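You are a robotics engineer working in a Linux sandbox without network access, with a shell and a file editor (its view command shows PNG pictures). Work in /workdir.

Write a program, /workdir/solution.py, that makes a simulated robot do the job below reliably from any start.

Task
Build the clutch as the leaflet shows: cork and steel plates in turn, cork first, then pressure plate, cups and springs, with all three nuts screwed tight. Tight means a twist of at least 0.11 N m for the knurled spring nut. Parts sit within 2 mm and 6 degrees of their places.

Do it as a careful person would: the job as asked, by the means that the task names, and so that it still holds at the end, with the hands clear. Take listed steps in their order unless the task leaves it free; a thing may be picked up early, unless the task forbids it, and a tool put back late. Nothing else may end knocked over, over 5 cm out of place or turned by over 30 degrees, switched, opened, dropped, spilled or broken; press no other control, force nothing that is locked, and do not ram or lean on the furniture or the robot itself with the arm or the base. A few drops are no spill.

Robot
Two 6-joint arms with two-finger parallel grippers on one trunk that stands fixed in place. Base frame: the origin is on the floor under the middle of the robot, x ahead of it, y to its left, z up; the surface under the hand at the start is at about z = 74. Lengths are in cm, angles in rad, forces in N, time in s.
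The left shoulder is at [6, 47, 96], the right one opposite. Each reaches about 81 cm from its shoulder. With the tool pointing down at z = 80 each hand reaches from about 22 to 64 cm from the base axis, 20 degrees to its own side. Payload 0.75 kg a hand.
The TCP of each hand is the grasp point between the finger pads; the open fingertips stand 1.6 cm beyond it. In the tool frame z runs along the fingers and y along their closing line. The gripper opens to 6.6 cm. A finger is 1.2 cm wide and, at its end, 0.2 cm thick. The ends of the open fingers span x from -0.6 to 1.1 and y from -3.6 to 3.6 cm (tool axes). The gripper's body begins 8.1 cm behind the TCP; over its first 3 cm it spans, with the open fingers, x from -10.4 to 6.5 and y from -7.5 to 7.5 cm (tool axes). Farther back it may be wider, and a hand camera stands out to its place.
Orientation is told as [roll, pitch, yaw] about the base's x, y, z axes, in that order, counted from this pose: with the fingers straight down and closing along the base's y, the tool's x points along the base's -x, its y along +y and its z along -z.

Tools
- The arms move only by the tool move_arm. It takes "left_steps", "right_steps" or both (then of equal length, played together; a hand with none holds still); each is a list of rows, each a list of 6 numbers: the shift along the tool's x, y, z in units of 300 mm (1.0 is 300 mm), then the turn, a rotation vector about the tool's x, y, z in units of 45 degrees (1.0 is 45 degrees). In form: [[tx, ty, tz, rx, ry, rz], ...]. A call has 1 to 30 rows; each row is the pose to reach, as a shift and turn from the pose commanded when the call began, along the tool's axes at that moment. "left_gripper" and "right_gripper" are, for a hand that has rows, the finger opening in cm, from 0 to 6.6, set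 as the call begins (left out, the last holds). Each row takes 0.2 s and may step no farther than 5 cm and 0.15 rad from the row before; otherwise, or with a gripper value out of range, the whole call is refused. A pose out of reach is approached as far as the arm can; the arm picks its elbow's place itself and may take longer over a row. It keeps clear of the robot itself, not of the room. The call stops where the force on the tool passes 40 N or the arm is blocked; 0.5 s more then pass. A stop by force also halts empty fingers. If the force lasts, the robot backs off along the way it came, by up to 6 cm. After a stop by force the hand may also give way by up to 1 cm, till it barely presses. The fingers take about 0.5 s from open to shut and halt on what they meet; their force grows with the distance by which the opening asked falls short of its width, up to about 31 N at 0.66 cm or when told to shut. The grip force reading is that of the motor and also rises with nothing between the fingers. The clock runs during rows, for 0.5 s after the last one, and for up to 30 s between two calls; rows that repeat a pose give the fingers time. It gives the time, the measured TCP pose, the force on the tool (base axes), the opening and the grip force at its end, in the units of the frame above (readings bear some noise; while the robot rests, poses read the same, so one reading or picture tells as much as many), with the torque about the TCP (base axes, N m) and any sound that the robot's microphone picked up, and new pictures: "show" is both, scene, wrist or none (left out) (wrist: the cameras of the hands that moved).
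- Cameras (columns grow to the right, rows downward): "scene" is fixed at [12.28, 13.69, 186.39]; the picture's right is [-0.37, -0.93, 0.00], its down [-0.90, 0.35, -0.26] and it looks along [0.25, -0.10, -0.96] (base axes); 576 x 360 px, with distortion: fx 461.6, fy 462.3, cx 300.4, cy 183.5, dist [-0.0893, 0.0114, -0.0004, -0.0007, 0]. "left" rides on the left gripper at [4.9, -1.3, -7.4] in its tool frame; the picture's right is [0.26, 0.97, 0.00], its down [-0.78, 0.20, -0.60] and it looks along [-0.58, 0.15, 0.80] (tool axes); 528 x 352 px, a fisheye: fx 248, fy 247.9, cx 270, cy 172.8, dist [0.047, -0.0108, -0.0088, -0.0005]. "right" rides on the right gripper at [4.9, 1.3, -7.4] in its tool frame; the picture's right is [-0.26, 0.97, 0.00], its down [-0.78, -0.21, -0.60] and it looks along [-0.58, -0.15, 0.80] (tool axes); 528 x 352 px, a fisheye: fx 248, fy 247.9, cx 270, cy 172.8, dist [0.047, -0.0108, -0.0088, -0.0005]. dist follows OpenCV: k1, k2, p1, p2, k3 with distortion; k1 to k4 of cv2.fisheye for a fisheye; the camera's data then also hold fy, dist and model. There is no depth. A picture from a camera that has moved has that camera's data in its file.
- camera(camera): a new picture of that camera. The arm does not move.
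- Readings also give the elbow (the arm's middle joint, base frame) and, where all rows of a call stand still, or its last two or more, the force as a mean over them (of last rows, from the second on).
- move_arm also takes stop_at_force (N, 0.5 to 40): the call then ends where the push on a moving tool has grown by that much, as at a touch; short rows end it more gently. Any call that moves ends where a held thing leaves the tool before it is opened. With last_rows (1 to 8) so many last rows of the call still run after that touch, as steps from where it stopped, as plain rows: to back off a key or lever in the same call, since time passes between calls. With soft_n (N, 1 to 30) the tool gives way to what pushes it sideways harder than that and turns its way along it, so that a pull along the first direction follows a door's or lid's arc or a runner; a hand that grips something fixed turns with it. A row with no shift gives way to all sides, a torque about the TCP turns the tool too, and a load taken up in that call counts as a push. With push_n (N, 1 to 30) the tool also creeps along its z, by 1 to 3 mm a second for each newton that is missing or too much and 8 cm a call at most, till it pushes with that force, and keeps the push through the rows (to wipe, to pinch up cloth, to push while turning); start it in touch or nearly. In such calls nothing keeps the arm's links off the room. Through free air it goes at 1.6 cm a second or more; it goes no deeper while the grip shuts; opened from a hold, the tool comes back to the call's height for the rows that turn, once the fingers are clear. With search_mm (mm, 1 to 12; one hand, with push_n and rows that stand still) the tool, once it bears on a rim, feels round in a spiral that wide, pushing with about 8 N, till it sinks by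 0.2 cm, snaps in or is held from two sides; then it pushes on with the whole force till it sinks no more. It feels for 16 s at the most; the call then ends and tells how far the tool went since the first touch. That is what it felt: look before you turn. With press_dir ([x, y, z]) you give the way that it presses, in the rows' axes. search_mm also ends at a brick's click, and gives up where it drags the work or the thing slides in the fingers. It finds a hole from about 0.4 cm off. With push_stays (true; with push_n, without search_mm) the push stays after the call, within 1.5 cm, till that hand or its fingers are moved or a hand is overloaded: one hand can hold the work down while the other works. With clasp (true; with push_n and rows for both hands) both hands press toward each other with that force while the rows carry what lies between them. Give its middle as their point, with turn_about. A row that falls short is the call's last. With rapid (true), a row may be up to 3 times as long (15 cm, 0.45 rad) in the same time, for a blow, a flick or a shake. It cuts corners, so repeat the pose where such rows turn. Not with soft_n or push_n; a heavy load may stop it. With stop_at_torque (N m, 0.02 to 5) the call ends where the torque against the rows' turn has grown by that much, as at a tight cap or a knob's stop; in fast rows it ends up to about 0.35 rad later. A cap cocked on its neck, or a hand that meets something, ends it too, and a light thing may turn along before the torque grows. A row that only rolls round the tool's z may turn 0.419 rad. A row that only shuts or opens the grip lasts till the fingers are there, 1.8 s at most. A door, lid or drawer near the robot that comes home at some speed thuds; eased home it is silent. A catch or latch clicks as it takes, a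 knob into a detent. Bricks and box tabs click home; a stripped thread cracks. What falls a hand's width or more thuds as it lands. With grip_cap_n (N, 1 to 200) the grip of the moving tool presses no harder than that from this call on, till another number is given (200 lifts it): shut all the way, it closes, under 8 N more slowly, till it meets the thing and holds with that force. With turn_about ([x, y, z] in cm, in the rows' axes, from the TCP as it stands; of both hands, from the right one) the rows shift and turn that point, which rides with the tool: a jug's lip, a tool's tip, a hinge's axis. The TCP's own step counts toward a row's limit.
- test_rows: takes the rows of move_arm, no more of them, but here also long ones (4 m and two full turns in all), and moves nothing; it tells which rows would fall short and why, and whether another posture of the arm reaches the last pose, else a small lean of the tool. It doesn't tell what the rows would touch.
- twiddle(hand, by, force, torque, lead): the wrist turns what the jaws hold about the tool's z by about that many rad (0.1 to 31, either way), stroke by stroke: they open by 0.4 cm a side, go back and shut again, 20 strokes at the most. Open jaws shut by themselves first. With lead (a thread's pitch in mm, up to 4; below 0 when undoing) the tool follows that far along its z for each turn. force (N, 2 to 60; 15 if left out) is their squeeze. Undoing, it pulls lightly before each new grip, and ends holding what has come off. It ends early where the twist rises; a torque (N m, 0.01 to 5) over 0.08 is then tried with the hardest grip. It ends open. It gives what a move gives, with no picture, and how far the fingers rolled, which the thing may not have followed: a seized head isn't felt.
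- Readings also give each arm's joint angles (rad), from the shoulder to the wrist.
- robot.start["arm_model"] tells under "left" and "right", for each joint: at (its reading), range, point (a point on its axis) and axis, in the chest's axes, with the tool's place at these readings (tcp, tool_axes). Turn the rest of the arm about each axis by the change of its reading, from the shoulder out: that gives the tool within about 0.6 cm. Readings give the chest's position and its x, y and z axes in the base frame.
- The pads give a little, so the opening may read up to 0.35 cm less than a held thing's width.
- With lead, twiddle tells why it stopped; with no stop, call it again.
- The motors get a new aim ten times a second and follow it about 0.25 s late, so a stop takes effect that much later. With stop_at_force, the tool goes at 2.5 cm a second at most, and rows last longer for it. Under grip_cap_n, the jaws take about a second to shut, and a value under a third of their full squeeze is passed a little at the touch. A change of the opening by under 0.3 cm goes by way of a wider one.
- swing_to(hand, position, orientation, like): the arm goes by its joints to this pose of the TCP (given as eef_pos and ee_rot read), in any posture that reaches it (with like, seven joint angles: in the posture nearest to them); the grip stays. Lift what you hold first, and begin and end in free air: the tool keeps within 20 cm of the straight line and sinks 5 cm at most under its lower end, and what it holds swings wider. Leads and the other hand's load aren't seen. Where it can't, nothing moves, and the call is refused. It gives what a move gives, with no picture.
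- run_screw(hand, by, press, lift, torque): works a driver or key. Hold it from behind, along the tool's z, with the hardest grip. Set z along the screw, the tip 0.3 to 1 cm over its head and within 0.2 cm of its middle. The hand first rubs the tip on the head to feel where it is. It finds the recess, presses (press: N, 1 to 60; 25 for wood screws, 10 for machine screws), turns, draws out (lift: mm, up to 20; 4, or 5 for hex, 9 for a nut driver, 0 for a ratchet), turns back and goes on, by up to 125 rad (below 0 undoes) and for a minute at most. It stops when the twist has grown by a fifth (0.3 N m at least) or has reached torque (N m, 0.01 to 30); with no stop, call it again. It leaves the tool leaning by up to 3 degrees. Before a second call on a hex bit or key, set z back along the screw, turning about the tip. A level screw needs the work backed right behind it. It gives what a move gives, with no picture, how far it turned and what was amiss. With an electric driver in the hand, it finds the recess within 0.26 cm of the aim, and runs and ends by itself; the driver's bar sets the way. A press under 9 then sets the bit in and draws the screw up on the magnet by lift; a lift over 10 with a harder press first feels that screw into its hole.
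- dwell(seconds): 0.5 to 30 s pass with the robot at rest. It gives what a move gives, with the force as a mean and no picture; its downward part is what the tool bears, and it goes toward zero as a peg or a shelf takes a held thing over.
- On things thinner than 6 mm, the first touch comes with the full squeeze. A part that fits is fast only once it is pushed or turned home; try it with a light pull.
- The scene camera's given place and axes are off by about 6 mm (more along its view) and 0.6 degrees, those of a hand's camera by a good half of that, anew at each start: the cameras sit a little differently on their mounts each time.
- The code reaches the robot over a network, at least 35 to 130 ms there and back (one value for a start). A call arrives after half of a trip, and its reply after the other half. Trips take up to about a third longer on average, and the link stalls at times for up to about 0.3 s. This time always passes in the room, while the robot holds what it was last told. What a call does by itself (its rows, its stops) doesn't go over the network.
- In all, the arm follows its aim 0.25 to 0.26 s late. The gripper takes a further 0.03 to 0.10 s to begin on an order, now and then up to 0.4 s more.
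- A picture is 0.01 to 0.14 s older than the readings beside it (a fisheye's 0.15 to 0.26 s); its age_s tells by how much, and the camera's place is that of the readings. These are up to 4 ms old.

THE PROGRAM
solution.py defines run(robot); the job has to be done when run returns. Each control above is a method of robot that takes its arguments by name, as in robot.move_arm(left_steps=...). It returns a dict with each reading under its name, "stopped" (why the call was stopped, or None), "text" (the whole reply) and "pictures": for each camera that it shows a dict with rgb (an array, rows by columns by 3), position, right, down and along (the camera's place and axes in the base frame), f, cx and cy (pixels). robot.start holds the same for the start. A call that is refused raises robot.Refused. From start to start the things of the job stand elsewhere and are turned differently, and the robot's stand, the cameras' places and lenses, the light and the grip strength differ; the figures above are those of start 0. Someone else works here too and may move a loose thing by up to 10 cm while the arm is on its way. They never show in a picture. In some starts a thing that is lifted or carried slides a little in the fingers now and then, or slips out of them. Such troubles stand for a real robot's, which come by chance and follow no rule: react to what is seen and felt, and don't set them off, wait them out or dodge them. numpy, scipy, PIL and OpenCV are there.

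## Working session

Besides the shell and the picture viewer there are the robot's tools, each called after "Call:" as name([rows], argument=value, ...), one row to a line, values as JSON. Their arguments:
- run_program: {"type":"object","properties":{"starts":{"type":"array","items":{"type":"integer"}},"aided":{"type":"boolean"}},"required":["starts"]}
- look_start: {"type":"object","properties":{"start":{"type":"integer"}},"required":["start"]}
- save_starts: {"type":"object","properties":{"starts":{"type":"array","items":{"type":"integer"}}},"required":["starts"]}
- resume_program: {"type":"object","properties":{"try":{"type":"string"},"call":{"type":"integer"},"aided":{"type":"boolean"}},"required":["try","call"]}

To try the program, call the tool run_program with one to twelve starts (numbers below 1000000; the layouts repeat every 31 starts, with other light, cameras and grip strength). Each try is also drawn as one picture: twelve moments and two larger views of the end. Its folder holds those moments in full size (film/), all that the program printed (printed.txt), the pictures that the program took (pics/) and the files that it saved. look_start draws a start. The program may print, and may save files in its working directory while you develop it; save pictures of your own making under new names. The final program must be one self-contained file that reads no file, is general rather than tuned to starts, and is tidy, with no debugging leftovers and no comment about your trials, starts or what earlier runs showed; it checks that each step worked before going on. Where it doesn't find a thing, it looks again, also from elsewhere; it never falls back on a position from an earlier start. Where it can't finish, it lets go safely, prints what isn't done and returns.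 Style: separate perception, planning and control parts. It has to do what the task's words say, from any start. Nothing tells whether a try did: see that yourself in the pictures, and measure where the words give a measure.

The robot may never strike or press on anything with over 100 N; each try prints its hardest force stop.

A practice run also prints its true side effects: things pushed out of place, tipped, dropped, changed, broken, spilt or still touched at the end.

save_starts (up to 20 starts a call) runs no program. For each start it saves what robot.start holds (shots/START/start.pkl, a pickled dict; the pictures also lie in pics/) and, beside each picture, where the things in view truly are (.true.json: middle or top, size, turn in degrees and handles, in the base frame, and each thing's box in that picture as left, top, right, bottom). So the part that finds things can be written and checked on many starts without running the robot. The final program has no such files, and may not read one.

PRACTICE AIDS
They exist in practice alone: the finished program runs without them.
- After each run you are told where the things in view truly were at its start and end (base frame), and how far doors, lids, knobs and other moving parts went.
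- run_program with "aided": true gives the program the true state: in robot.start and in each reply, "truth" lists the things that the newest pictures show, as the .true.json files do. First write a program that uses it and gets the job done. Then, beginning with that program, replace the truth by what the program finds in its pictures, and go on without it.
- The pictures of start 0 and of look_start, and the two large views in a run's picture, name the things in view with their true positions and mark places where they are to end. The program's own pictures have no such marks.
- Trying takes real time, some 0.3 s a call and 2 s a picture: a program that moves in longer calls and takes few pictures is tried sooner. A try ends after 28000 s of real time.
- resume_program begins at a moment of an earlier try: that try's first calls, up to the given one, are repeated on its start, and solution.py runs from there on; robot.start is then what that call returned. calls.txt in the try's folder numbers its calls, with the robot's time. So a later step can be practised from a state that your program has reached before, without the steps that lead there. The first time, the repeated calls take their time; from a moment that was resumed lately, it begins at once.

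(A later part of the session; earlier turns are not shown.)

```bash
cd /workdir; cat src/n_fit.py src/o_nut.py src/p_job.py
```

```text
# --------------------------------------------------------------------------
# Control: putting a part into the basket
# --------------------------------------------------------------------------

class Fitter:
    """Brings the held part to its seat, by what the hand's camera sees of the part and the basket."""

    SPIRAL = np.r_[0, np.linspace(0.2, 0.55, 20), 0.4, 0.3, 0.15, 0, 0]
    OVER_STUDS, OVER_WALL = Basket.stud_top + 0.7, Basket.wall_top + 0.55

    def __init__(self, worker):
        self.worker, self.scene, self.planner = worker, worker.scene, worker.planner

    def over_seat(self, place, bottom):
        """The tool's pose with the held part's underside at this height over its place in the basket."""
        load = self.worker.load
        return self.scene.basket.pose @ raised(place, bottom - place[2, 3] - load.shape.bottom) @ inverse(load.held)

    def check_aim(self, settled):
        load = self.worker.load
        seen = self.scene.refit_basket(self.worker.check_load(), [load.part], settled)
        note('  in basket', tell(inverse(self.scene.basket.pose) @ load.part.pose))
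        return seen

    def line_up(self, place, bottom, settled):
        """Takes the held part to a height, and centres it there."""
        arm, load = self.worker.arm, self.worker.load
        arm.edge(self.over_seat(place, bottom), load.foot(), rest=1, show="wrist")
        if not self.check_aim(settled) and not settled:
            self.scene.basket_lost = True
            raise Setback("the basket is not where it was")
        arm.settle(self.over_seat(place, bottom), load.foot(), 0.1, 3)
        note('lined', arm.miss(self.over_seat(place, bottom), load.foot()))

    def bring(self, seat):
        """Brings the held part to just over the studs, and gives the pose in which it is to go down."""
        worker = self.worker
        place = self.planner.in_basket(worker.arm.hand, worker.load.true_hold(), seat)[1]
        if place is None:
            raise Setback("the %s does not fit in as it is held" % seat.shape.name)
        self.planner.attempt = self.over_seat(place, 12.0)
        worker.go(self.over_seat(place, 12.0), **SEE)
        self.check_aim(False)
        worker.arm.glide(self.over_seat(place, 10.2), 1.0)
        self.line_up(place, self.OVER_STUDS, False)
        return place

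    def back_off(self, place, above):
        """Lifts a held part that did not go in, and aims it anew."""
        self.worker.arm.glide(self.over_seat(place, above + 1.0), 0.7, **SEE)
        self.worker.check_load(firm=False)
        self.line_up(place, above, above < self.OVER_STUDS)

    def feel_in(self, tool):
        """Presses the held part lightly on what it has met, and moves it in a spiral about its place."""
        arm, foot = self.worker.arm, self.worker.load.foot()
        arm.stir(tool, foot, [(-arm.miss(tool, foot)[2] - 0.6) * UP] * len(self.SPIRAL), self.SPIRAL)
        note('felt in', arm.miss(tool, foot))

    def work_down(self, place, above, bottom):
        """Lowers the held part past an edge, on which it may catch."""
        arm, load = self.worker.arm, self.worker.load
        for count in range(4):
            if count:
                self.back_off(place, above)
            tool = self.over_seat(place, bottom)
            if not arm.descend(tool, load.foot()):
                self.feel_in(tool)
                if not arm.descend(tool, load.foot()):
                    continue
            note('lowered', arm.miss(tool, load.foot()))
            return
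        raise Setback("the %s does not go down" % load.shape.name)

    def insert(self, seat):
        worker, shape = self.worker, seat.shape
        place = self.bring(seat)
        if isinstance(shape, Sleeve):
            self.work_down(place, self.OVER_STUDS, self.OVER_WALL + 0.1)
        self.line_up(place, self.OVER_WALL, True)
        bottom = place[2, 3] + shape.bottom + self.planner.release_height(seat._replace(pose=place), worker.load.held)
        self.work_down(place, self.OVER_WALL, bottom)
        if isinstance(shape, SteelPlate):
            self.hook(self.over_seat(place, bottom))
        worker.let_go()
        worker.rise()

    def hook(self, tool):
        """Dips the far side of a held steel plate and draws it against the hub, which frees the teeth on the near side."""
        arm, load = self.worker.arm, self.worker.load
        pinch = apply(tool, load.hold.pinch)
        outward = unit((pinch - apply(tool, load.foot())) * (1, 1, 0))
        dip = turn(4 * DEG * np.cross(outward, UP))
        tool = pose(dip, pinch - dip @ pinch) @ tool
        arm.glide(shifted(tool, -0.1 * outward), 1.0)
        arm.edge(shifted(tool, 0.3 * outward), load.hold.pinch, rest=1)
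        note('hooked', arm.miss(tool, load.hold.pinch), outward)

    def hang_of(self, seat, picture):
        """How far the highest side of a part stands over its seat, and the part's pose; None if it is not seen."""
        scene = self.scene
        scene.refit_basket(picture, [Thing(seat.shape, scene.basket.pose @ seat.pose)])
        fit = scene.seat_fit(picture, seat)
        hang = fit.pose[2, 3] - seat.pose[2, 3] + 0.75 * seat.shape.size * np.sin(lean_of(fit.pose))
        note('LAID', seat.shape.name, 'hang %.2f' % hang, tell(fit.pose), 'want', tell(seat.pose), '%.2f %d' % (fit.support, fit.count), true_near(seat.shape, scene.basket.pose @ fit.pose), true_near(Basket, scene.basket.pose))
        return (hang, fit.pose) if merit(fit) > seat.shape.seated_merit else (None, None)

    def ease_in(self, seat, place, depth):
        """Sets the shut fingers on the highest side of a part that hangs; they sink to a depth, stir it and turn it."""
        worker, frame, shape = self.worker, self.scene.basket.pose, seat.shape
        bearing = np.arctan2(-place[1, 2], -place[0, 2])
        twist = wrap(yaw_of(seat.pose) - yaw_of(place), 2 * np.pi / shape.symmetry) if shape.symmetry else 0.0
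        point = place[:3, 3] + shape.touch_radius * (heading(bearing) + np.tan(lean_of(place)) * UP)
        point[2] += 0 if isinstance(shape, Plate) else shape.top
        hand, tool = self.planner.touch(point)
        worker.use(hand)
        worker.go(raised(tool, Planner.HOVER), gap=0, **SEE)
        self.scene.refit_basket(worker.picture(), [Thing(shape, frame @ place)])
        arm, tool = worker.arm, self.scene.basket.pose @ inverse(frame) @ tool
        arm.glide(raised(tool, 1.6), 1.0)
        arm.descend(raised(tool, 0.4), TIP)
        rows, bearing = np.arange(52), bearing + yaw_of(frame)
        shifts = [shape.touch_radius * (heading(bearing + angle) - heading(bearing)) + height * UP for angle, height in zip(
            np.interp(rows, (20, 48), (0, 1.2 * twist)), np.interp(rows, (0, 24, 51), (0.3, 0.1 - depth, -depth)))]
        arm.stir(tool, TIP, shifts, np.full(len(rows), 0.45))
        note('eased twist %.0f' % (twist / DEG), arm.miss(tool, TIP))
        worker.rise()

    def check_seat(self, seat):
        """Makes sure that a part which was let go sits in its seat, and helps it in if it hangs."""
        worker, frame = self.worker, self.scene.basket.pose
        picture, depth = worker.picture(), 0.45
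        for spin in (0, 1.3, -1.3) * 2:
            hang, place = self.hang_of(seat, picture) if picture else (None, None)
            if hang is not None and hang < seat.shape.most_hang:
                return
            picture = worker.look(apply(frame, seat.pose[:3, 3]), seat.shape.close_look, spin, 0.35)
            hang, place = self.hang_of(seat, picture) if picture else (None, None)
            if hang is not None and hang < seat.shape.most_hang:
                return
            if hang is not None:
                self.ease_in(seat, place, depth)
                depth = min(depth + 0.15, 0.8)
            picture = worker.picture() if hang is not None else None
        raise Impasse("the %s does not sit in its place" % seat.shape.name)


# --------------------------------------------------------------------------
# Control: screwing a nut on
# --------------------------------------------------------------------------

class NutRunner:
    """Starts a nut on its stud, runs it down by long rolls of the wrist and pulls it tight."""

    OPEN, LIFT = 2.6, 1.3
    TIGHT, PULL, AFTER_PULL = 0.112, 0.9, 0.4
    FREE_TURNS, TIGHT_TURNS, MOST_TURNS = 5.9, 7.2, 10

    def __init__(self, fitter):
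        self.fitter, self.worker, self.scene, self.planner = fitter, fitter.worker, fitter.scene, fitter.planner

    def catch(self, place):
        """Stirs the held nut onto its stud and turns it; the thread has caught if the nut cannot be lifted then."""
        arm, foot = self.worker.arm, self.worker.load.foot()
        tool = self.fitter.over_seat(place, Basket.stud_top - 0.3)
        arm.descend(tool, foot)
        note('nut down', arm.miss(tool, foot))
        self.fitter.feel_in(tool)
        arm.swivel(Planner.FIRST_TURN, foot, 0.5)
        arm.heed_block()
        tool = arm.tool()
        note('nut turned', arm.miss(self.fitter.over_seat(place, Basket.stud_top), foot), arm.torque)
        arm.glide(raised(tool, self.LIFT), 0.4, rest=1)
        note('nut lifted', arm.miss(tool, foot))
        if arm.miss(tool, foot)[2] < -0.5 * self.LIFT:
            return False
        arm.heed_block()
        arm.glide(tool)
        return True

    def start(self, seat):
        """Gets the held nut onto the thread of its stud."""
        fitter, worker = self.fitter, self.worker
        place = fitter.bring(seat)
        for count in range(5):
            if count:
                fitter.back_off(place, fitter.OVER_STUDS)
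            if self.catch(place):
                worker.let_go()
                return worker.rise(3.0)
        raise Setback("the nut's thread did not catch")

    def take_hold(self, seat, sweep, angle):
        """Shuts the fingers on the nut, with the wrist rolled by an angle from the middle of its stroke."""
        worker, arm = self.worker, self.worker.arm

        def goal():
            return rolled(self.planner.nut_grip(arm.hand, seat, sweep), NUT_PINCH, angle)

        if np.linalg.norm(arm.miss(goal(), NUT_PINCH)[:3]) > 1.2:
            worker.go(raised(goal(), 3.0), gap=self.OPEN, **SEE)
        else:
            arm.grip(self.OPEN)
            arm.roll(arm.joints_for(goal())[5] - arm.joints[5], NUT_PINCH, show="wrist")
        note('  back', arm.miss(goal(), NUT_PINCH), true_near(Nut, self.scene.basket.pose @ seat.pose), true_near(Basket, self.scene.basket.pose))
        if not self.scene.refit_basket(worker.picture()) and arm.miss(goal(), NUT_PINCH)[2] < -1.2:
            self.scene.basket_lost = True
            raise Setback("the basket is not where it was")
        tool = goal()
        if arm.miss(tool, NUT_PINCH)[2] < -2:
            arm.glide(raised(tool, 1.8), 1.0)
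            arm.settle(tool, NUT_PINCH, 0.15, 2)
        elif arm.tool()[:3, 2] @ tool[:3, 2] < np.cos(2.5 * DEG):
            arm.glide(tool, 1.0)
        for _ in range(2):
            if abs(arm.miss(tool, NUT_PINCH)[2]) > 0.25:
                arm.edge(tool, NUT_PINCH, 0.5)
        arm.settle(tool, NUT_PINCH, 0.12, 2)
        arm.grip(0)
        note('  hold', arm.miss(tool, NUT_PINCH), 'gap', arm.gap, 'lean %.0f' % (180 - lean_of(tool) / DEG))
        if not 1.1 < arm.gap < 1.95:
            raise Setback("the fingers missed the nut on its stud")

    def spin(self, seat, most):
        """One long stroke of the wrist alone; gives its angle."""
        arm = self.worker.arm
        half = min(self.planner.nut_stroke(arm.hand, seat), most / 2)
        self.take_hold(seat, 0.0, -half)
        before = arm.joints[5]
        with suppress(Slip):
            arm.roll(2 * half, NUT_PINCH)
        note('spin %.2f of %.2f' % (arm.joints[5] - before, 2 * half), arm.reply['stopped'], arm.torque, arm.gap)
        return arm.joints[5] - before

    def pull(self, seat):
        """One short stroke truly about the stud, on till the pads slip; tells whether the twist was enough."""
        arm = self.worker.arm
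        self.take_hold(seat, -(self.PULL + self.AFTER_PULL) / 2, 0.0)
        before = yaw_of(arm.tool() @ pose(DOWNWARD))
        tight = False
        with suppress(Slip):
            arm.swivel(self.PULL, NUT_PINCH, stop_at_torque=self.TIGHT)
            tight = bool(arm.reply["stopped"]) or arm.torque[2] > self.TIGHT
            note('pull %.2f' % wrap(before - yaw_of(arm.tool() @ pose(DOWNWARD))), bool(arm.reply['stopped']), arm.torque, arm.gap)
            arm.swivel(self.AFTER_PULL, NUT_PINCH)
            tight = tight or arm.torque[2] > self.TIGHT
            note('after', arm.torque, arm.gap)
        return tight

    def tighten(self, seat, progress):
        """Turns a started nut till it was felt to be tight three times; `progress` counts the turns by stud."""
        worker, stud, tight = self.worker, seat.stud, 0
        worker.use(self.planner.nut_hand(seat))
        try:
            while progress[stud] < self.FREE_TURNS - 0.1:
                progress[stud] += self.spin(seat, 2 * np.pi * (self.FREE_TURNS - progress[stud])) / (2 * np.pi)
                note('turns %.2f' % progress[stud])
            while progress[stud] < (self.TIGHT_TURNS if tight >= 3 else self.MOST_TURNS):
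                tight = tight + 1 if self.pull(seat) else max(tight - 0.5, 0)
                progress[stud] += (self.PULL + self.AFTER_PULL) / (2 * np.pi)
                note('turns %.2f' % progress[stud], tight)
        finally:
            worker.arm.grip(self.OPEN)
            worker.rise()
        note('NUT DONE', true_near(Nut, self.scene.basket.pose @ seat.pose), true_near(Basket, self.scene.basket.pose))
        if tight < 3:
            raise Impasse("a nut was not felt to be tight")


# --------------------------------------------------------------------------
# The job
# --------------------------------------------------------------------------

class Job:
    """Fills the seats of the basket one after the other, trying again after a setback."""

    MOST_TRIES, MOST_MOVES = 11, 7

    def __init__(self, robot):
        self.worker = Worker(robot)
        self.scene, self.planner = self.worker.scene, self.worker.planner
        self.surveyor, self.fitter = Surveyor(self.worker), Fitter(self.worker)
        self.runner = NutRunner(self.fitter)
        self.open_seats = seats(Basket())
        self.turns, self.loose_nuts, self.shifted = [0.0] * 3, 0, []

    def persist(self, step, *arguments):
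        """Does a step; after a setback the hand is cleared and what has moved is found again."""
        reason = None
        for _ in range(self.MOST_TRIES):
            try:
                if reason:
                    self.recover()
                return step(*arguments)
            except Setback as setback:
                note('SETBACK', setback)
                print("Setback:", setback)
                reason = str(setback)
        raise Impasse(reason)

    def recover(self):
        self.planner.shun_attempt()
        self.worker.withdraw()
        if self.scene.basket_lost:
            self.surveyor.find_basket()
        self.surveyor.follow_leads()

    def clear_away(self, part):
        """Moves a part out of the way, and looks for what it may have hidden."""
        move, place = self.planner.aside(part), part.pose
        note('ASIDE', part.shape.name, '%.2f' % move.cost, move.hand)
        if not np.isfinite(move.cost):
            raise Impasse("there is no room for the %s" % part.shape.name)
        self.worker.pick(part, move)
        self.shifted.append(part)
        if isinstance(part.shape, Plate) and self.scene.missing(SteelPlate) > 0:
            self.scene.leads.append(Thing(SteelPlate(), place))
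        self.worker.put_down(move.place)
        self.surveyor.follow_leads()

    def make_room(self, part):
        """Shifts what keeps a part from its seat: another part, or else the basket."""
        blocker = self.planner.in_the_way(part, self.open_seats[0])
        if blocker:
            return self.clear_away(blocker)
        drag = self.planner.making_room(part)
        note('MAKE ROOM', drag and (drag.hand, drag.shift))
        if drag is None:
            raise Impasse("the %s cannot be taken from where it lies" % part.shape.name)
        self.worker.drag_basket(drag)
        self.surveyor.find_basket()

    def uncover_steel(self):
        """Takes the pressure plate off the steel plates, which it may hide."""
        scene = self.scene
        if scene.missing(PressurePlate) > 0:
            self.surveyor.search(PressurePlate())
        for lid in of_kind(scene.parts, PressurePlate):
            if lid not in self.shifted and (scene.missing(SteelPlate) > 0 or any(
                    lid in scene.lying_on(plate) for plate in of_kind(scene.parts, SteelPlate))):
                self.clear_away(lid)

    def free_parts(self, shape):
        """Parts of a kind that can be taken; if there are none, one is uncovered or searched for."""
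        scene = self.scene
        if isinstance(shape, SteelPlate):
            self.uncover_steel()
        for _ in range(4):
            known = of_kind(scene.parts, shape)
            free = [part for part in known if not scene.lying_on(part)]
            if free:
                return free
            if known:
                self.clear_away(scene.lying_on(known[0])[0])
            elif not self.surveyor.search(shape):
                break
        raise Impasse("no %s was found" % shape.name)

    def fetch(self, seat):
        """Gets a part into a hand that can bring it to the seat, setting it down on the way if need be."""
        for _ in range(self.MOST_MOVES):
            plans = [(self.planner.to_seat(part, seat), part) for part in self.free_parts(seat.shape)]
            plan, part = min(plans, key=lambda option: option[0].cost)
            note('MOVE', part.shape.name, '%.2f' % plan.cost, plan.move.hand, plan.move.hold and round(plan.move.hold.lean / DEG), plan.last, tell(part.pose))
            if not np.isfinite(plan.cost):
                self.make_room(part)
                continue
            self.worker.pick(part, plan.move)
            if plan.last:
                return
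            self.worker.put_down(plan.move.place)
        raise Setback("the %s did not get to its seat" % seat.shape.name)

    def mount(self, seat):
        self.fetch(seat)
        if isinstance(seat.shape, Nut):
            self.runner.start(seat)
        else:
            self.fitter.insert(seat)

    def fill(self, seat):
        self.persist(self.mount, seat)
        if not isinstance(seat.shape, Nut):
            self.persist(self.fitter.check_seat, seat)
        self.scene.basket.shape.mounted.append(Thing(seat.shape, seat.pose))
        self.open_seats.pop(0)
        if isinstance(seat.shape, Nut):
            try:
                self.persist(self.runner.tighten, seat, self.turns)
            except Impasse as impasse:
                note('IMPASSE', impasse)
                print("Setback:", impasse)
                self.loose_nuts += 1

    def build(self):
        self.persist(self.surveyor.take_stock)
        while self.open_seats:
            self.fill(self.open_seats[0])

    def finish(self):
        """Leaves both hands empty and clear, and tells what is not done."""
        worker = self.worker
        for _ in range(3):
            try:
                if worker.load:
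                    worker.withdraw()
                for hand in sorted(SIDES, key=lambda hand: hand != worker.arm.hand):
                    worker.park(hand)
                break
            except (Setback, Impasse) as trouble:
                print("Setback:", trouble)
        if self.open_seats:
            print("Not put in:", ", ".join(seat.shape.name for seat in self.open_seats))
        if self.loose_nuts:
            print("Not felt to be tight: %d of the nuts" % self.loose_nuts)
        if not self.open_seats and not self.loose_nuts:
            print("The clutch is built, and all three nuts are tight.")


def run(robot):
    job = Job(robot)
    try:
        job.build()
    except Impasse as impasse:
        print("Cannot go on:", impasse)
    job.finish()
```

```bash
cd /workdir; cat src/i_plan.py; cat dev/u2.py dev/t1.py dev/s1.py
```

```text
# --------------------------------------------------------------------------
# Planning: which hand takes a part, how, and where to
# --------------------------------------------------------------------------

Hold = namedtuple("Hold", "tool pinch width lean")
Seat = namedtuple("Seat", "shape pose stud")
Move = namedtuple("Move", "cost hand hold grasp place")
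Plan = namedtuple("Plan", "cost move last")
Drag = namedtuple("Drag", "hand tool shift")
NO_MOVE = Move(np.inf, None, None, None, None)
ROOM = 0.7
TIP = np.array([0.3, 0, Fingertips.end])
NUT_PINCH = np.array([0.24, 0, Fingertips.end - 0.45])


def hold_at(point, yaw, lean, depth, width, across=0.3):
    """A hold with a point of the part between the pads, so deep in from the fingertips."""
    rotation, pinch = pointing(yaw, lean, yaw), np.array([across, 0, Fingertips.end - depth])
    return Hold(pose(rotation, point - rotation @ pinch), pinch, width, lean)


def holds(shape):
    """The ways to hold a part, apart from those that its symmetry adds."""
    if isinstance(shape, PressurePlate):
        return [hold_at(0.95 * UP, yaw, lean, 0.45, 2 * shape.knob)
                for yaw in np.arange(0, 120, 15) * DEG for lean in np.array([0, 15, 30, 42]) * DEG]
    if isinstance(shape, Plate):
        angle, outer = (0, shape.tab_end) if isinstance(shape, CorkPlate) else (np.pi / 6, shape.outer)
        point = (outer + shape.inner) / 2 * heading(angle) - shape.thick / 2 * UP
        return [hold_at(point, angle + side * np.pi / 2, lean, shape.thick / 2 + 0.2, outer - shape.inner)
                for side in (-1, 1) for lean in np.array([0, 8, 15, 22, 30, -15]) * DEG]
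    return [hold_at((shape.top - shape.grip) * UP, 0, lean, 0.3 + 0.1 * (lean == 0), 2 * shape.rim,
                    0.24 if isinstance(shape, Nut) and not lean else 0.3)
            for lean in np.unique(np.outer((-1, 1), (0, 12, 22, 30, 36, 42, 48, 54, 62, 75, 90))) * DEG]


def end_holds(shape):
    """The ways to hold a small part by its ends."""
    hold = hold_at(np.zeros(3), 0, 0.0, 0.2, shape.length)
    return [hold._replace(tool=pose(rot_z(spin * DEG) @ rot_x(side * np.pi / 2)) @ hold.tool)
            for side in (-1, 1) for spin in (0, 4, 8, 12)]


def turns(shape):
    """The turns that leave a part as it is."""
    count = shape.symmetry or 24
    spins = [pose(rot_z(2 * np.pi * k / count)) for k in range(count)]
    flipped = [pose(rot_x(np.pi)) @ spin for spin in spins]
    return spins + flipped if shape.reversible else spins


def seats(basket):
    """Where the parts belong in the basket's frame, in the order of the leaflet."""
    places, level = [], basket.floor
    for shape in [CorkPlate(), SteelPlate()] * 3 + [CorkPlate(), PressurePlate()]:
        level += shape.thick
        yaw = {CorkPlate: 0, SteelPlate: np.pi / 6, PressurePlate: basket.first_stud}[type(shape)]
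        places.append(Seat(shape, flat_pose(0, 0, level, yaw), None))
    cup_bottom = level + Cup.flange - Cup.length
    for shape, bottom in ((Cup(), cup_bottom), (Spring(), cup_bottom + Cup.floor), (Nut(), basket.stud_top)):
        places += [Seat(shape, flat_pose(*stud, bottom - shape.bottom), k) for k, stud in enumerate(basket.studs())]
    return places


def crowding(gaps, wanted):
    """The cost of fingers that come nearer to things than wanted."""
    if gaps.min() < -0.35:
        return np.inf
    return 3 * max(wanted - gaps.min(), 0) + 6 * max(-gaps.min(), 0) + np.maximum(wanted - gaps, 0).sum() / 10


class Planner:
    """Chooses hands, holds and resting places."""

    HOVER, REGRASP, MOST_DRAG, MOST_LEVER = 4.5, 2.0, 4.1, 34.0
    NUT_HEIGHT, MOST_SKEW, FIRST_TURN = 8.8, 17 * DEG, 0.8

    def __init__(self, scene, space):
        self.scene, self.space = scene, space
        self.attempt, self.shunned = None, []

    def shun_attempt(self):
        """Makes the tool pose of the last attempt dear, so that the next is made in another way."""
        self.shunned += [] if self.attempt is None else [self.attempt]
        self.attempt = None

    def reach_cost(self, hand, tool):
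        if tool[2, 2] > -0.45:
            return np.inf
        failures = sum(apart(tool, other) < 1.5 and np.trace(tool[:3, :3].T @ other[:3, :3]) > 2.75
                       for other in self.shunned)
        return failures + max(self.space.strain(hand, tool), self.space.strain(hand, raised(tool, self.HOVER)))

    def body_cost(self, tool, ignore=()):
        """The cost of a gripper's body that comes near things."""
        gap = self.space.clearance(apply(tool, HAND_BODY), ignore)
        return 5 * max(0.7 - gap, 0) if gap > 0.15 else np.inf

    def cheapest(self, hand, tools, room_cost):
        """The best of some tool poses: first by reach, then by the room for the hand."""
        best = (np.inf, None)
        for cost, k in sorted((self.reach_cost(hand, tool), k) for k, tool in enumerate(tools)):
            if cost >= best[0]:
                break
            best = min(best, (cost + room_cost(tools[k]), k), key=first)
        return best

    def on_table(self, hand, hold, part, place):
        """The cost of holding a part at a place on the table, and the part's best turn there."""
        fingers, give = finger_points(hold.width + ROOM), 0.2 * isinstance(part.shape, Plate)

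        def room_cost(tool):
            cost = self.body_cost(tool, [part]) + 8 * tool[2, 1] ** 2
            if np.isfinite(cost):
                cost += crowding(self.space.gaps(apply(raised(tool, give), fingers), [part], 1.0), 0.4)
            return cost

        places = [place @ turn for turn in turns(part.shape)]
        cost, k = self.cheapest(hand, [turned @ hold.tool for turned in places], room_cost)
        return cost, None if k is None else places[k]

    def release_height(self, seat, held):
        """How far over its seat a part has to be let go, for the fingertips to stay clear."""
        basket, tips = self.scene.basket.shape, Fingertips(1.0).corners(1, 0)
        lowest = apply(seat.pose @ inverse(held), tips)[:, 2].min()
        return max(max(basket.hub_top, basket.level) + 0.15 - lowest, seat.shape.drop)

    def in_basket(self, hand, hold, seat):
        """The cost of bringing a part to its seat, and the part's best turn there."""
        basket, fingers = self.scene.basket, finger_points(hold.width + 0.5)

        def room_cost(tool):
            gaps = basket.shape.close_distance(apply(inverse(basket.pose) @ tool, fingers), seat.stud)
            cost = self.body_cost(tool) + crowding(gaps, 0.25)
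            if isinstance(seat.shape, Nut):
                cost += self.space.strain(hand, raised(swivelled(tool, hold.pinch, self.FIRST_TURN), 1))
            return cost

        height = self.release_height(seat, inverse(hold.tool))
        places = [seat.pose @ turn for turn in turns(seat.shape) if turn[2, 2] > 0]
        cost, k = self.cheapest(hand, [raised(basket.pose @ place, height) @ hold.tool for place in places], room_cost)
        return cost + abs(hold.lean) * (3 if isinstance(seat.shape, Plate) else 1), None if k is None else places[k]

    def hold_cost(self, hand, hold):
        """Rings are best seen on the side away from the camera; a level hand is the most exact."""
        return 0.3 * (inverse(hold.tool)[1, 3] * SIDES[hand] < -1) + 0.3 * abs(hold.lean)

    def grasps(self, part, place, ways=holds):
        """For each hand and hold, the cheapest way to hold a part that lies at a place."""
        options = {}
        for hand, (k, hold) in itertools.product(SIDES, enumerate(ways(part.shape))):
            cost, turned = self.on_table(hand, hold, part, place)
            if np.isfinite(cost):
                options[hand, k] = Move(cost + self.hold_cost(hand, hold), hand, hold, turned, None)
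        return options

    def direct(self, grasps, seat_costs):
        return min((move._replace(cost=move.cost + seat_costs[key][0], place=seat_costs[key][1])
                    for key, move in grasps.items()), key=first, default=NO_MOVE)

    def seat_costs(self, seat):
        return {(hand, k): self.in_basket(hand, hold, seat)
                for hand in SIDES for k, hold in enumerate(holds(seat.shape))}

    def carry(self, grasps, part, place):
        """The cheapest way to set a part down at a place."""
        best = NO_MOVE
        for move in sorted(grasps.values(), key=first):
            if move.cost < best.cost:
                cost, turned = self.on_table(move.hand, move.hold, part, place)
                best = min(best, move._replace(cost=move.cost + cost, place=turned), key=first)
        return best

    def is_free(self, part, place, footprint):
        return self.space.clearance(apply(place, footprint), [part]) > 0.25

    def level_feet(self, spacing, footing, overhang=0):
        """Points on the table and the trays round which a circle lies level, but for some twelfths of it in a row."""
        spots = itertools.product(np.arange(Scene.WORKPLACE[0][0] + 4.5, 13, spacing), np.arange(-42, 43, spacing), [0])
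        points = apply(self.scene.middle(), list(spots))
        levels = self.scene.support(points[:, None] + arc(footing, 0, 12)[0])
        points[:, 2] = levels.max(axis=1)
        low = levels < points[:, 2:]
        return points[~np.all([np.roll(low, k, axis=1) for k in range(overhang + 1)], axis=0).any(axis=1)]

    def stations(self, part):
        """Free places at which a part can rest upright, each with a cost; a plate is best raised off its ground."""
        shape = part.shape
        if isinstance(shape, Sleeve):
            places = [(0, flat_pose(*foot - shape.bottom * UP)) for foot in self.level_feet(3, 1.5)]
            radii = (0.1, 0.8, 1.6, 2.4)
        else:
            places = [(0, tray.pose @ flat_pose(*spot, Tray.rail_top + shape.thick))
                      for tray in self.scene.trays.values() for spot in tray.shape.rests()]
            places += [(1, tray.pose @ flat_pose(*spot, shape.thick))
                       for tray in self.scene.trays.values() for spot in tray.shape.sidings()]
            places += [(1, flat_pose(*foot + shape.thick * UP)) for foot in self.level_feet(1.5, 4.3, 4)]
            radii = np.arange(shape.size, shape.inner - 1, -0.5)
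        footprint = np.concatenate([arc(radius, shape.bottom + 0.3, 6 + int(14 * radius))[0] for radius in radii])
        others = [other for other in self.scene.parts if other is not part and isinstance(other.shape, Plate)]
        return [(cost, place) for cost, place in places if self.is_free(part, place, footprint)
                and all(apart(place, other.pose) > other.shape.size + shape.size for other in others)]

    def spread(self, stations, rank, count):
        """The best ranked stations that lie some way from each other."""
        chosen = []
        for cost, place in sorted(stations, key=lambda station: station[0] + rank(station[1][:3, 3])):
            if len(chosen) < count and all(apart(place, other) > 4 or abs(place[2, 3] - other[2, 3]) > 0.5 for _, other in chosen):
                chosen.append((cost, place))
        return chosen

    def handy(self, stations, hands, count):
        """The stations that lie best for all of some hands."""
        shoulders = [self.space.calibration.linkage[hand].shoulder for hand in hands]
        return self.spread(stations, lambda point: 0.15 * max(
            abs(np.hypot(*(point - shoulder)[:2]) - 45) for shoulder in shoulders), count)

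    def by_station(self, part, grasps, seat_costs, stations, best):
        """The best plan that sets a part down at one of some stations, if it betters the best so far."""
        yaws = np.arange(0, 1, 0.25) * 2 * np.pi / part.shape.symmetry if part.shape.symmetry else [0]
        for (extra, station), yaw in itertools.product(stations, yaws):
            place = station @ pose(rot_z(yaw))
            move = self.carry(grasps, part, place)
            if move.cost + extra + self.REGRASP < best.cost:
                cost = move.cost + extra + self.REGRASP + self.direct(self.grasps(part, place), seat_costs).cost
                best = min(best, Plan(cost, move, False), key=first)
        return best

    def to_seat(self, part, seat):
        """The best plan for bringing a part to its seat: its cost, its first move, and whether that is the last."""
        grasps, seat_costs = self.grasps(part, part.pose), self.seat_costs(seat)
        move = self.direct(grasps, seat_costs)
        best = Plan(move.cost, move, True)
        if best.cost < min(cost for cost, _ in seat_costs.values()) + self.REGRASP + 0.5:
            return best
        fitting = {hand for (hand, _), (cost, _) in seat_costs.items() if np.isfinite(cost)}
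        stations = self.stations(part)
        for hands in {frozenset([hand, other]) for hand in fitting for other, _ in grasps}:
            best = self.by_station(part, grasps, seat_costs, self.handy(stations, hands, 5), best)
        if best.cost > 9 and isinstance(part.shape, Sleeve):
            best = min(best, self.lay_down(part, grasps), key=first)
        if best.cost > 12 and is_lying(part.pose):
            best = min(best, self.lay_down(part, self.grasps(part, part.pose, end_holds)), key=first)
        return best

    def lay_down(self, part, grasps):
        """A plan that first lays a small part where it is easy to stand up: with its top toward the shoulder."""
        best = NO_MOVE
        for hand in {hand for hand, _ in grasps}:
            for _, place in self.handy(self.stations(part), [hand], 4):
                foot = place[:3, 3] + part.shape.bottom * UP
                lying = flat_pose(*foot, self.space.bearing(hand, foot) + np.pi) @ part.shape.rests()[2]
                if apart(lying, part.pose) > 2 or lying[:3, 2] @ part.pose[:3, 2] < 0.8:
                    best = min(best, self.carry(grasps, part, lying), key=first)
        return Plan(best.cost + 3 * self.REGRASP, best, False)

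    def aside(self, part):
        """The cheapest move of a part to a free place, away from where one hand leaves things for the other."""
        grasps, shoulders = self.grasps(part, part.pose), [pose(None, arm.shoulder) for arm in self.space.calibration.linkage.values()]
        stations = [(0.3 * max(86 - max(apart(place, shoulder) for shoulder in shoulders), 0), place)
                    for _, place in self.stations(part) if apart(place, part.pose) > part.shape.size + 4.8]
        moves = [(extra, self.carry(grasps, part, place)) for hand in {hand for hand, _ in grasps}
                 for extra, place in self.handy(stations, [hand], 5)]
        return min((move._replace(cost=move.cost + extra) for extra, move in moves), key=first, default=NO_MOVE)

    def in_the_way(self, part, seat):
        """Another part that can be moved aside, and without which a part gets to its seat; None if there is none."""
        parts, middle = self.scene.parts, self.scene.middle() @ flat_pose(-8, -12, 0)
        others = [other for other in parts if other is not part and not self.scene.lying_on(other)]
        for other in sorted(others, key=lambda other: min(apart(other.pose, part.pose), apart(other.pose, middle)))[:4]:
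            parts.remove(other)
            cost = self.to_seat(part, seat).cost
            parts.append(other)
            if np.isfinite(cost) and np.isfinite(self.aside(other).cost):
                return other
        return None

    def making_room(self, part):
        """The short drag of the basket after which a part is easiest to take, or None if none helps."""
        basket, options = self.scene.basket, []
        place, home = basket.pose, shifted(basket.pose, -self.scene.basket_dragged)
        rim = rectangle((-Basket.base_x, -Basket.base_y), (Basket.base_x, Basket.base_y), 1.0, 20)[0]
        needed = min(0.5, self.space.clearance(apply(place, rim), [basket]) - 0.1)
        for distance, k in itertools.product((0.65 * self.MOST_DRAG, self.MOST_DRAG), range(24)):
            goal = shifted(home, distance * heading(k * np.pi / 12))
            shift = goal[:3, 3] - place[:3, 3]
            levers = {hand: abs(np.cross(place[:3, 3] - arm.shoulder, unit(shift))[2])
                      for hand, arm in self.space.calibration.linkage.items()}
            if apart(goal, place) > 1 and min(levers.values()) < self.MOST_LEVER and all(
                    self.space.clearance(apply(blend(place, goal, share), rim), [basket]) > needed for share in (0.5, 1)):
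                basket.pose = blend(place, goal, 0.9)
                costs = [move.cost for move in self.grasps(part, part.pose).values()]
                basket.pose = place
                options += [(min(costs) - 0.05 * len(costs) + 0.02 * lever, hand, shift)
                            for hand, lever in levers.items() if costs and lever < self.MOST_LEVER]
        for _, hand, shift in sorted(options, key=first):
            tool = self.stud_grip(hand, shift)
            if tool is not None:
                return Drag(hand, tool, shift)
        return None

    def stud_grip(self, hand, shift):
        """The pose in which to drag the basket by the free stud that lies best in line with a shift."""
        basket, fingers, best = self.scene.basket, finger_points(1.6), (np.inf, None)
        turned = [pointing(yaw, lean, yaw) for yaw in np.arange(0, 360, 15) * DEG
                  for lean in np.array([0, 12, 24, 36, -12, -24, -36]) * DEG]
        for stud, centre in enumerate(basket.shape.studs()):
            top = max([6.4] + [part.pose[2, 3] + part.shape.top for part in basket.shape.mounted
                               if np.hypot(*(part.pose[:2, 3] - centre)) < 1])
            point = apply(basket.pose, (*centre, top + 0.3))

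            def room_cost(tool):
                gaps = basket.shape.close_distance(apply(inverse(basket.pose) @ tool, fingers), stud)
                return crowding(gaps, 0.3) + 2 * (1 + tool[2, 2]) + self.reach_cost(hand, shifted(tool, shift))

            tools = [pose(rotation, point - rotation @ TIP) for rotation in turned]
            cost, k = self.cheapest(hand, tools, room_cost)
            if k is not None and top < Basket.stud_top:
                offside = abs(np.cross(point - basket.pose[:3, 3], unit(shift))[2])
                best = min(best, (cost + offside + point[2], tools[k]), key=first)
        return best[1]

    def resting_place(self, hand, hold, part):
        """The pose in which to set down a part that a hand holds, or None if there is no place."""
        best = (np.inf, None)
        for extra, place in self.handy(self.stations(part), [hand], 8):
            cost, turned = self.on_table(hand, hold, part, place)
            best = min(best, (cost + extra, turned), key=first)
        return best[1]

    def touch(self, point):
        """The hand and the pose with which to set shut fingertips on a point in the basket's frame."""
        basket, fingers, options = self.scene.basket, finger_points(0), []

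        def room_cost(tool):
            return (crowding(basket.shape.close_distance(apply(inverse(basket.pose) @ tool, fingers)), 0.2)
                    + 2 * (1 + tool[2, 2]))

        for hand in SIDES:
            tip = apply(basket.pose, point)
            turned = [pointing(yaw, lean, self.space.bearing(hand, tip))
                      for yaw in np.arange(0, 360, 15) * DEG for lean in np.array([0, 12, 24, 36]) * DEG]
            tools = [pose(rotation, tip - rotation @ TIP) for rotation in turned]
            cost, k = self.cheapest(hand, tools, room_cost)
            options += [] if k is None else [(cost, hand, tools[k])]
        if not options:
            raise Impasse("a part that hangs in the basket is out of reach")
        return min(options, key=first)[1:]

    def nut_grip(self, hand, seat, sweep=0.0):
        """The most upright pose round a nut on its stud that can swivel by `sweep` either way; it is so swivelled."""
        point = apply(self.scene.basket.pose, (*seat.pose[:2, 3], self.NUT_HEIGHT))
        bearing = self.space.bearing(hand, point)
        for lean in np.arange(0, 46, 1.5) * DEG:
            rotation = pointing(bearing, lean, bearing)
            tool = pose(rotation, point - rotation @ NUT_PINCH)
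            if all(self.space.calibration.joints(hand, raised(swivelled(tool, NUT_PINCH, angle), rise))[2] > 0.36
                   for angle in (-sweep, sweep) for rise in (0, 1)):
                break
        return swivelled(tool, NUT_PINCH, sweep)

    def nut_hand(self, seat):
        return min(SIDES, key=lambda hand: self.nut_grip(hand, seat)[2, 2]
                   + 1e-4 * np.linalg.norm(self.scene.basket.pose[:3, 3] - self.space.calibration.linkage[hand].shoulder))

    def nut_stroke(self, hand, seat):
        """How far the wrist can roll either way with a nut: the pads must stay about upright, and the hand clear."""
        middle = self.nut_grip(hand, seat)
        for angle in np.arange(0.5, 2.61, 0.1):
            tools = [rolled(middle, NUT_PINCH, side * (angle + 0.1)) for side in (-1, 1)]
            if any(abs(tool[2, 1]) > np.sin(self.MOST_SKEW) or self.space.clearance(apply(tool, HAND_BODY)) < 0.7
                   for tool in tools):
                break
        return angle


from lib import *
# crops: run k,k,k  x0 y0 w h zoom
ims=[];x0,y0,w,h,z=map(int,sys.argv[1:6])
for a in sys.argv[6:]:
    run,ks=a.split(':');L=read_log(run)
    ks=range(*map(int,ks.split('-'))) if '-' in ks else map(int,ks.split(','))
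    for k in ks:
        for c,d in L[k][2].get('pictures',{}).items():
            if c!='scene': ims.append(label(up(np.ascontiguousarray(d['rgb'][y0:y0+h,x0:x0+w]),z),str(k)))
save('a',grid(ims,max(1,1600//(w*z))))
import pickle,sys,numpy as np
p=sys.argv[1];a,b=int(sys.argv[2]),int(sys.argv[3]);nm=sys.argv[4]
f=open('/workdir/runs/'+p+'/log.pkl','rb');n=0
while n<=b:
    name,kw,r=pickle.load(f)
    if n>=a and isinstance(r,dict):
        h='left' if 'left_steps' in kw else 'right'
        P=np.array(r[h+'_eef_pos'])
        t=sorted([t for t in r.get('truth') or [] if nm in t['name']],key=lambda t:np.linalg.norm(np.array(t['centre'])-P))[:1]
        print(n,h[0],len(kw.get(h+'_steps',[])),r[h+'_eef_pos'],r[h+'_ee_rot'],'gap',r[h+'_finger_gap'],'F',r[h+'_contact_force'],[(x['centre'],x['yaw'],x['tilt']) for x in t],(r['stopped'] or '')[:60])
    n+=1
import re,sys,glob
for d in sorted(glob.glob('/workdir/runs/%s*/notes.txt'%sys.argv[1])):
    out=[];cur=None
    for l in open(d):
        m=re.match(r'\[(\d+)\] (.*)',l)
        if not m: continue
        n,t=m.groups()
        if t.startswith('SEAT'): out.append('\n   %s:'%t.split()[1][:3] if 0 else ' | '+(t.split()[1][:2] if 'cup' not in t else 'cu'))
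        elif t.startswith('MOVE'):
            x=re.search(r'([\d.inf]+) (left|right|None) (-?\d+|None) (True|False)',t);out.append(' %s%s%s'%(x[2][0],x[3],'' if x[4]=='True' else '>'))
        elif t.startswith('LAID'):
            x=re.search(r'hang (-?[\d.]+)',t);h=float(x[1]);y=re.search(r'lean [\d.]+ ([\d.]+) (\d+) ',t[t.index('want'):]);me=float(y[1])*int(y[2])/(int(y[2])+25)
            if h>.35 or me<.25: out.append(' h%.1f(%.2f)'%(h,me))
        elif t.startswith('eased'): out.append(' E')
        elif t.startswith('felt in'): out.append(' f')
        elif t.startswith('SETBACK'): out.append(' !%s'%n)
    print(d.split('/')[-2],''.join(out))
```

```bash
cd /workdir/dev; PYTHONPATH=. python3 u2.py 100 60 330 260 1 024_start62:101,103 024_start65:143,145 024_start66:85,87 024_start79:91,93 024_start86:149,151 024_start92:95,97; for s in 62 65 66 79 86 92; do echo == $s; grep -n -B9 -A3 -m1 "LAID steel plate hang 0\.[4-9]\|LAID steel plate hang 1" ../runs/024_start$s/notes.txt | cut -c1-230; done
```

```text
== 62
130-[96] lined [ 0.01 -0.04  0.05 -0.  ]
131-[97]     edge -0.71 [-0.01 -0.12  0.1  -0.  ]
132-[98]     edge -0.14 [-0.02 -0.12 -0.14 -0.  ]
133-[99]     edge -0.14 [-0.03 -0.12 -0.12 -0.01]
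134-[99] lowered [-0.03 -0.12 -0.12 -0.01]
135-[101]     edge -0.05 [-0.3   0.07 -0.05 -0.  ]
136-[101] hooked [-0.03 -0.07 -0.05 -0.  ] [-0.88  0.47  0.  ]
137-[103]   basket 0.56 365 [50.91  8.31 74.06] yaw -88.4 lean 0.2 ('TRUE', [50.5, 8.6, 78.3], -88.0, 0)
138-[103]   seat fits [0.43 0.66 0.27 0.61 0.29 0.45 0.32 0.26 0.33 0.43 0.34 0.66 0.66 0.66 0.66]
139:[103] LAID steel plate hang 1.97 [-0.17 -0.22  6.14] yaw 27.1 lean 7.2 want [0.  0.  4.7] yaw 30.0 lean 0.0 0.74 198 ('TRUE', [50.3, 8.7, 80.0], -31.0, 7) ('TRUE', [50.5, 8.6, 78.3], -88.0, 0)
140-[104]   basket 0.52 520 [50.92  8.36 74.02] yaw -88.2 lean 0.4 ('TRUE', [50.5, 8.6, 78.3], -88.0, 0)
141-[104]   seat fits [0.37 0.69 0.31 0.68 0.38 0.33 0.33 0.32 0.35 0.32 0.45 0.72 0.44 0.7  0.45]
142-[104] LAID steel plate hang 1.99 [-0.17 -0.27  6.14] yaw 26.7 lean 7.4 want [0.  0.  4.7] yaw 30.0 lean 0.0 0.79 232 ('TRUE', [50.3, 8.7, 80.0], -31.0, 7) ('TRUE', [50.5, 8.6, 78.3], -88.0, 0)
== 65
198-[140]   basket 0.48 264 [52.19  2.43 73.99] yaw -89.2 lean 1.0 ('TRUE', [52.0, 3.0, 78.3], -89.0, 0)
199-[140]   in basket [0.09 0.   7.64] yaw -150.5 lean 0.9
200-[140] lined [-0.01  0.09 -0.16  0.01]
201-[141]     edge -0.67 [0.03 0.22 0.12 0.  ]
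202-[141] lowered [ 0.03  0.22 -0.11  0.  ]
203-[143]     edge 0.02 [-0.16  0.1  -0.   -0.  ]
204-[143] hooked [ 0.11 -0.04 -0.   -0.  ] [-0.88  0.48  0.  ]
205-[145]   basket 0.48 463 [52.17  2.45 74.  ] yaw -89.3 lean 0.8 ('TRUE', [52.0, 3.0, 78.3], -89.0, 0)
206-[145]   seat fits [0.23 0.31 0.24 0.2  0.31 0.24 0.33 0.26 0.25 0.47 0.23 0.55 0.16 0.49 0.3 ]
207:[145] LAID steel plate hang 0.98 [-0.01 -0.01  5.69] yaw 29.8 lean 6.6 want [0.  0.  5.2] yaw 30.0 lean 0.0 0.61 234 ('TRUE', [52.0, 3.0, 79.7], -29.0, 8) ('TRUE', [52.0, 3.0, 78.3], -89.0, 0)
208-[146]   basket 0.46 498 [52.17  2.46 73.94] yaw -89.3 lean 0.8 ('TRUE', [52.0, 3.0, 78.3], -89.0, 0)
209-[146]   seat fits [0.45 0.44 0.35 0.41 0.32 0.27 0.34 0.41 0.31 0.49 0.31 0.56 0.43 0.46 0.31]
210-[146] LAID steel plate hang 1.00 [ 0.   -0.01  5.69] yaw 29.9 lean 6.8 want [0.  0.  5.2] yaw 30.0 lean 0.0 0.61 236 ('TRUE', [52.0, 3.0, 79.7], -29.0, 8) ('TRUE', [52.0, 3.0, 78.3], -89.0, 0)
== 66
105-[81]   in basket [-0.04  0.03  7.5 ] yaw 149.9 lean 0.3
106-[81] lined [ 0.02  0.05 -0.02  0.  ]
107-[82]     edge -0.71 [ 0.03 -0.01  0.1   0.  ]
108-[83]     edge -0.13 [ 0.03 -0.01 -0.1   0.  ]
109-[83] lowered [ 0.03 -0.01 -0.1   0.  ]
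110-[85]     edge 0.01 [ 0.15 -0.2   0.02  0.  ]
111-[85] hooked [0.05 0.08 0.02 0.  ] [ 0.32 -0.95  0.  ]
112-[87]   basket 0.45 402 [47.65 23.91 74.14] yaw 107.6 lean 0.4 ('TRUE', [47.0, 24.1, 78.3], 108.0, 0)
113-[87]   seat fits [0.48 0.33 0.31 0.33 0.3  0.48 0.25 0.52 0.27 0.45 0.29 0.35 0.32 0.26 0.34]
114:[87] LAID steel plate hang 1.71 [0.01 0.02 5.61] yaw 29.4 lean 10.8 want [0.  0.  4.7] yaw 30.0 lean 0.0 0.59 177 ('TRUE', [47.0, 24.1, 79.4], 107.0, 10) ('TRUE', [47.0, 24.1, 78.3], 108.0, 0)
115-[88]   basket 0.45 541 [47.64 23.91 73.99] yaw 107.7 lean 0.0 ('TRUE', [47.0, 24.1, 78.3], 108.0, 0)
116-[88]   seat fits [0.31 0.4  0.4  0.34 0.41 0.53 0.42 0.51 0.38 0.37 0.38 0.27 0.4  0.28 0.39]
117-[88] LAID steel plate hang 1.71 [0.01 0.02 5.51] yaw 28.5 lean 12.2 want [0.  0.  4.7] yaw 30.0 lean 0.0 0.59 258 ('TRUE', [47.0, 24.1, 79.4], 107.0, 10) ('TRUE', [47.0, 24.1, 78.3], 108.0, 0)
== 79
112-[87]     edge 0.00 [-0.09 -0.09 -0.21  0.  ]
113-[88]     edge 0.00 [-0.12 -0.02  0.01  0.  ]
114-[88] lined [-0.12 -0.02 -0.28  0.  ]
115-[89]     edge -0.83 [-0.01  0.    0.28 -0.  ]
116-[89] lowered [-0.01  0.    0.   -0.  ]
117-[91]     edge 0.07 [-0.1   0.12 -0.07  0.  ]
118-[91] hooked [ 0.14 -0.05 -0.07  0.  ] [-0.83  0.56  0.  ]
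119-[93]   basket 0.49 484 [56.07 -1.04 73.99] yaw -94.0 lean 0.6 ('TRUE', [55.4, -0.6, 78.3], -94.0, 0)
120-[93]   seat fits [0.26 0.25 0.25 0.35 0.28 0.24 0.28 0.23 0.29 0.24 0.28 0.28 0.19 0.51 0.28]
121:[93] LAID steel plate hang 1.65 [ 0.01 -0.14  5.54] yaw 30.3 lean 11.0 want [0.  0.  4.7] yaw 30.0 lean 0.0 0.57 220 ('TRUE', [55.4, -0.5, 79.5], -33.0, 11) ('TRUE', [55.4, -0.6, 78.3], -94.0, 0)
122-[94]   basket 0.45 518 [56.02 -1.07 74.02] yaw -94.0 lean 0.8 ('TRUE', [55.4, -0.6, 78.3], -94.0, 0)
123-[94]   seat fits [0.27 0.29 0.3  0.35 0.32 0.26 0.33 0.22 0.3  0.26 0.3  0.32 0.29 0.48 0.27]
124-[94] LAID steel plate hang 1.65 [ 0.03 -0.16  5.56] yaw 30.1 lean 10.6 want [0.  0.  4.7] yaw 30.0 lean 0.0 0.53 223 ('TRUE', [55.4, -0.5, 79.5], -33.0, 11) ('TRUE', [55.4, -0.6, 78.3], -94.0, 0)
== 86
198-[145]   in basket [-0.06 -0.13  7.22] yaw -30.1 lean 0.7
199-[146]     edge 0.00 [ 0.08 -0.05  0.06  0.  ]
200-[146] lined [ 0.08 -0.05  0.31  0.  ]
201-[147]     edge -0.47 [ 0.06 -0.12  0.13 -0.  ]
202-[147] lowered [ 0.06 -0.12 -0.03 -0.  ]
203-[149]     edge -0.00 [-0.08 -0.31  0.   -0.  ]
204-[149] hooked [-0.1  -0.01  0.   -0.  ] [ 0.04 -1.    0.  ]
205-[151]   basket 0.51 364 [50.35 18.32 74.02] yaw -89.6 lean 0.2 ('TRUE', [50.6, 17.9, 78.3], -90.0, 0)
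206-[151]   seat fits [0.66 0.54 0.33 0.56 0.44 0.52 0.46 0.53 0.46 0.55 0.44 0.63 0.5  0.57 0.45]
207:[151] LAID steel plate hang 1.01 [-0.02  0.    5.67] yaw 29.9 lean 7.2 want [0.  0.  5.2] yaw 30.0 lean 0.0 0.76 174 ('TRUE', [50.6, 18.0, 79.7], 90.0, 8) ('TRUE', [50.6, 17.9, 78.3], -90.0, 0)
208-[152]   basket 0.60 521 [50.34 18.24 73.94] yaw -89.5 lean 0.1 ('TRUE', [50.6, 17.9, 78.3], -90.0, 0)
209-[152]   seat fits [0.64 0.53 0.42 0.52 0.4  0.51 0.39 0.52 0.51 0.65 0.53 0.65 0.59 0.63 0.54]
210-[152] LAID steel plate hang 1.19 [-0.05 -0.01  5.77] yaw 29.7 lean 8.4 want [0.  0.  5.2] yaw 30.0 lean 0.0 0.71 268 ('TRUE', [50.6, 18.0, 79.7], 90.0, 8) ('TRUE', [50.6, 17.9, 78.3], -90.0, 0)
== 92
114-[91]     edge 0.00 [ 0.02  0.04 -0.05  0.  ]
115-[91] lined [0.02 0.04 0.08 0.  ]
116-[92]     edge -0.56 [-0.15  0.16  0.    0.  ]
117-[93]     edge -0.19 [-0.04  0.06  0.02  0.  ]
118-[93] lowered [-0.04  0.06  0.02  0.  ]
119-[95]     edge 0.06 [-0.24 -0.18  0.03 -0.01]
120-[95] hooked [ 0.01 -0.03  0.03 -0.01] [-0.86 -0.52  0.  ]
121-[97]   basket 0.54 380 [50.58 12.82 74.13] yaw -88.2 lean 0.4 ('TRUE', [50.4, 13.2, 78.3], -88.0, 0)
122-[97]   seat fits [0.28 0.38 0.34 0.31 0.4  0.34 0.35 0.57 0.37 0.59 0.32 0.58 0.34 0.34 0.38]
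123:[97] LAID steel plate hang 1.52 [-0.01  0.02  5.68] yaw 30.3 lean 7.2 want [0.  0.  4.7] yaw 30.0 lean 0.0 0.68 178 ('TRUE', [50.4, 13.2, 79.5], 33.0, 11) ('TRUE', [50.4, 13.2, 78.3], -88.0, 0)
124-[98]   basket 0.56 526 [50.55 12.8  74.09] yaw -88.0 lean 0.1 ('TRUE', [50.4, 13.2, 78.3], -88.0, 0)
125-[98]   seat fits [0.55 0.51 0.36 0.36 0.38 0.5  0.4  0.5  0.38 0.58 0.51 0.5  0.39 0.47 0.41]
126-[98] LAID steel plate hang 1.67 [-0.    0.    5.54] yaw 29.6 lean 11.2 want [0.  0.  4.7] yaw 30.0 lean 0.0 0.64 233 ('TRUE', [50.4, 13.2, 79.5], 33.0, 11) ('TRUE', [50.4, 13.2, 78.3], -88.0, 0)Traceback (most recent call last):
  File "/workdir/dev/u2.py", line 1, in <module>
    from lib import *
  File "/workdir/dev/lib.py", line 3, in <module>
    for f in sorted(glob.glob('/workdir/src/*.py')): exec(compile(open(f).read(),f,'exec'))
                                                     ~~~~^^^^^^^^^^^^^^^^^^^^^^^^^^^^^^^^^^
  File "/workdir/src/a_geometry.py", line 5, in <module>
    import cv2
ModuleNotFoundError: No module named 'cv2'
```

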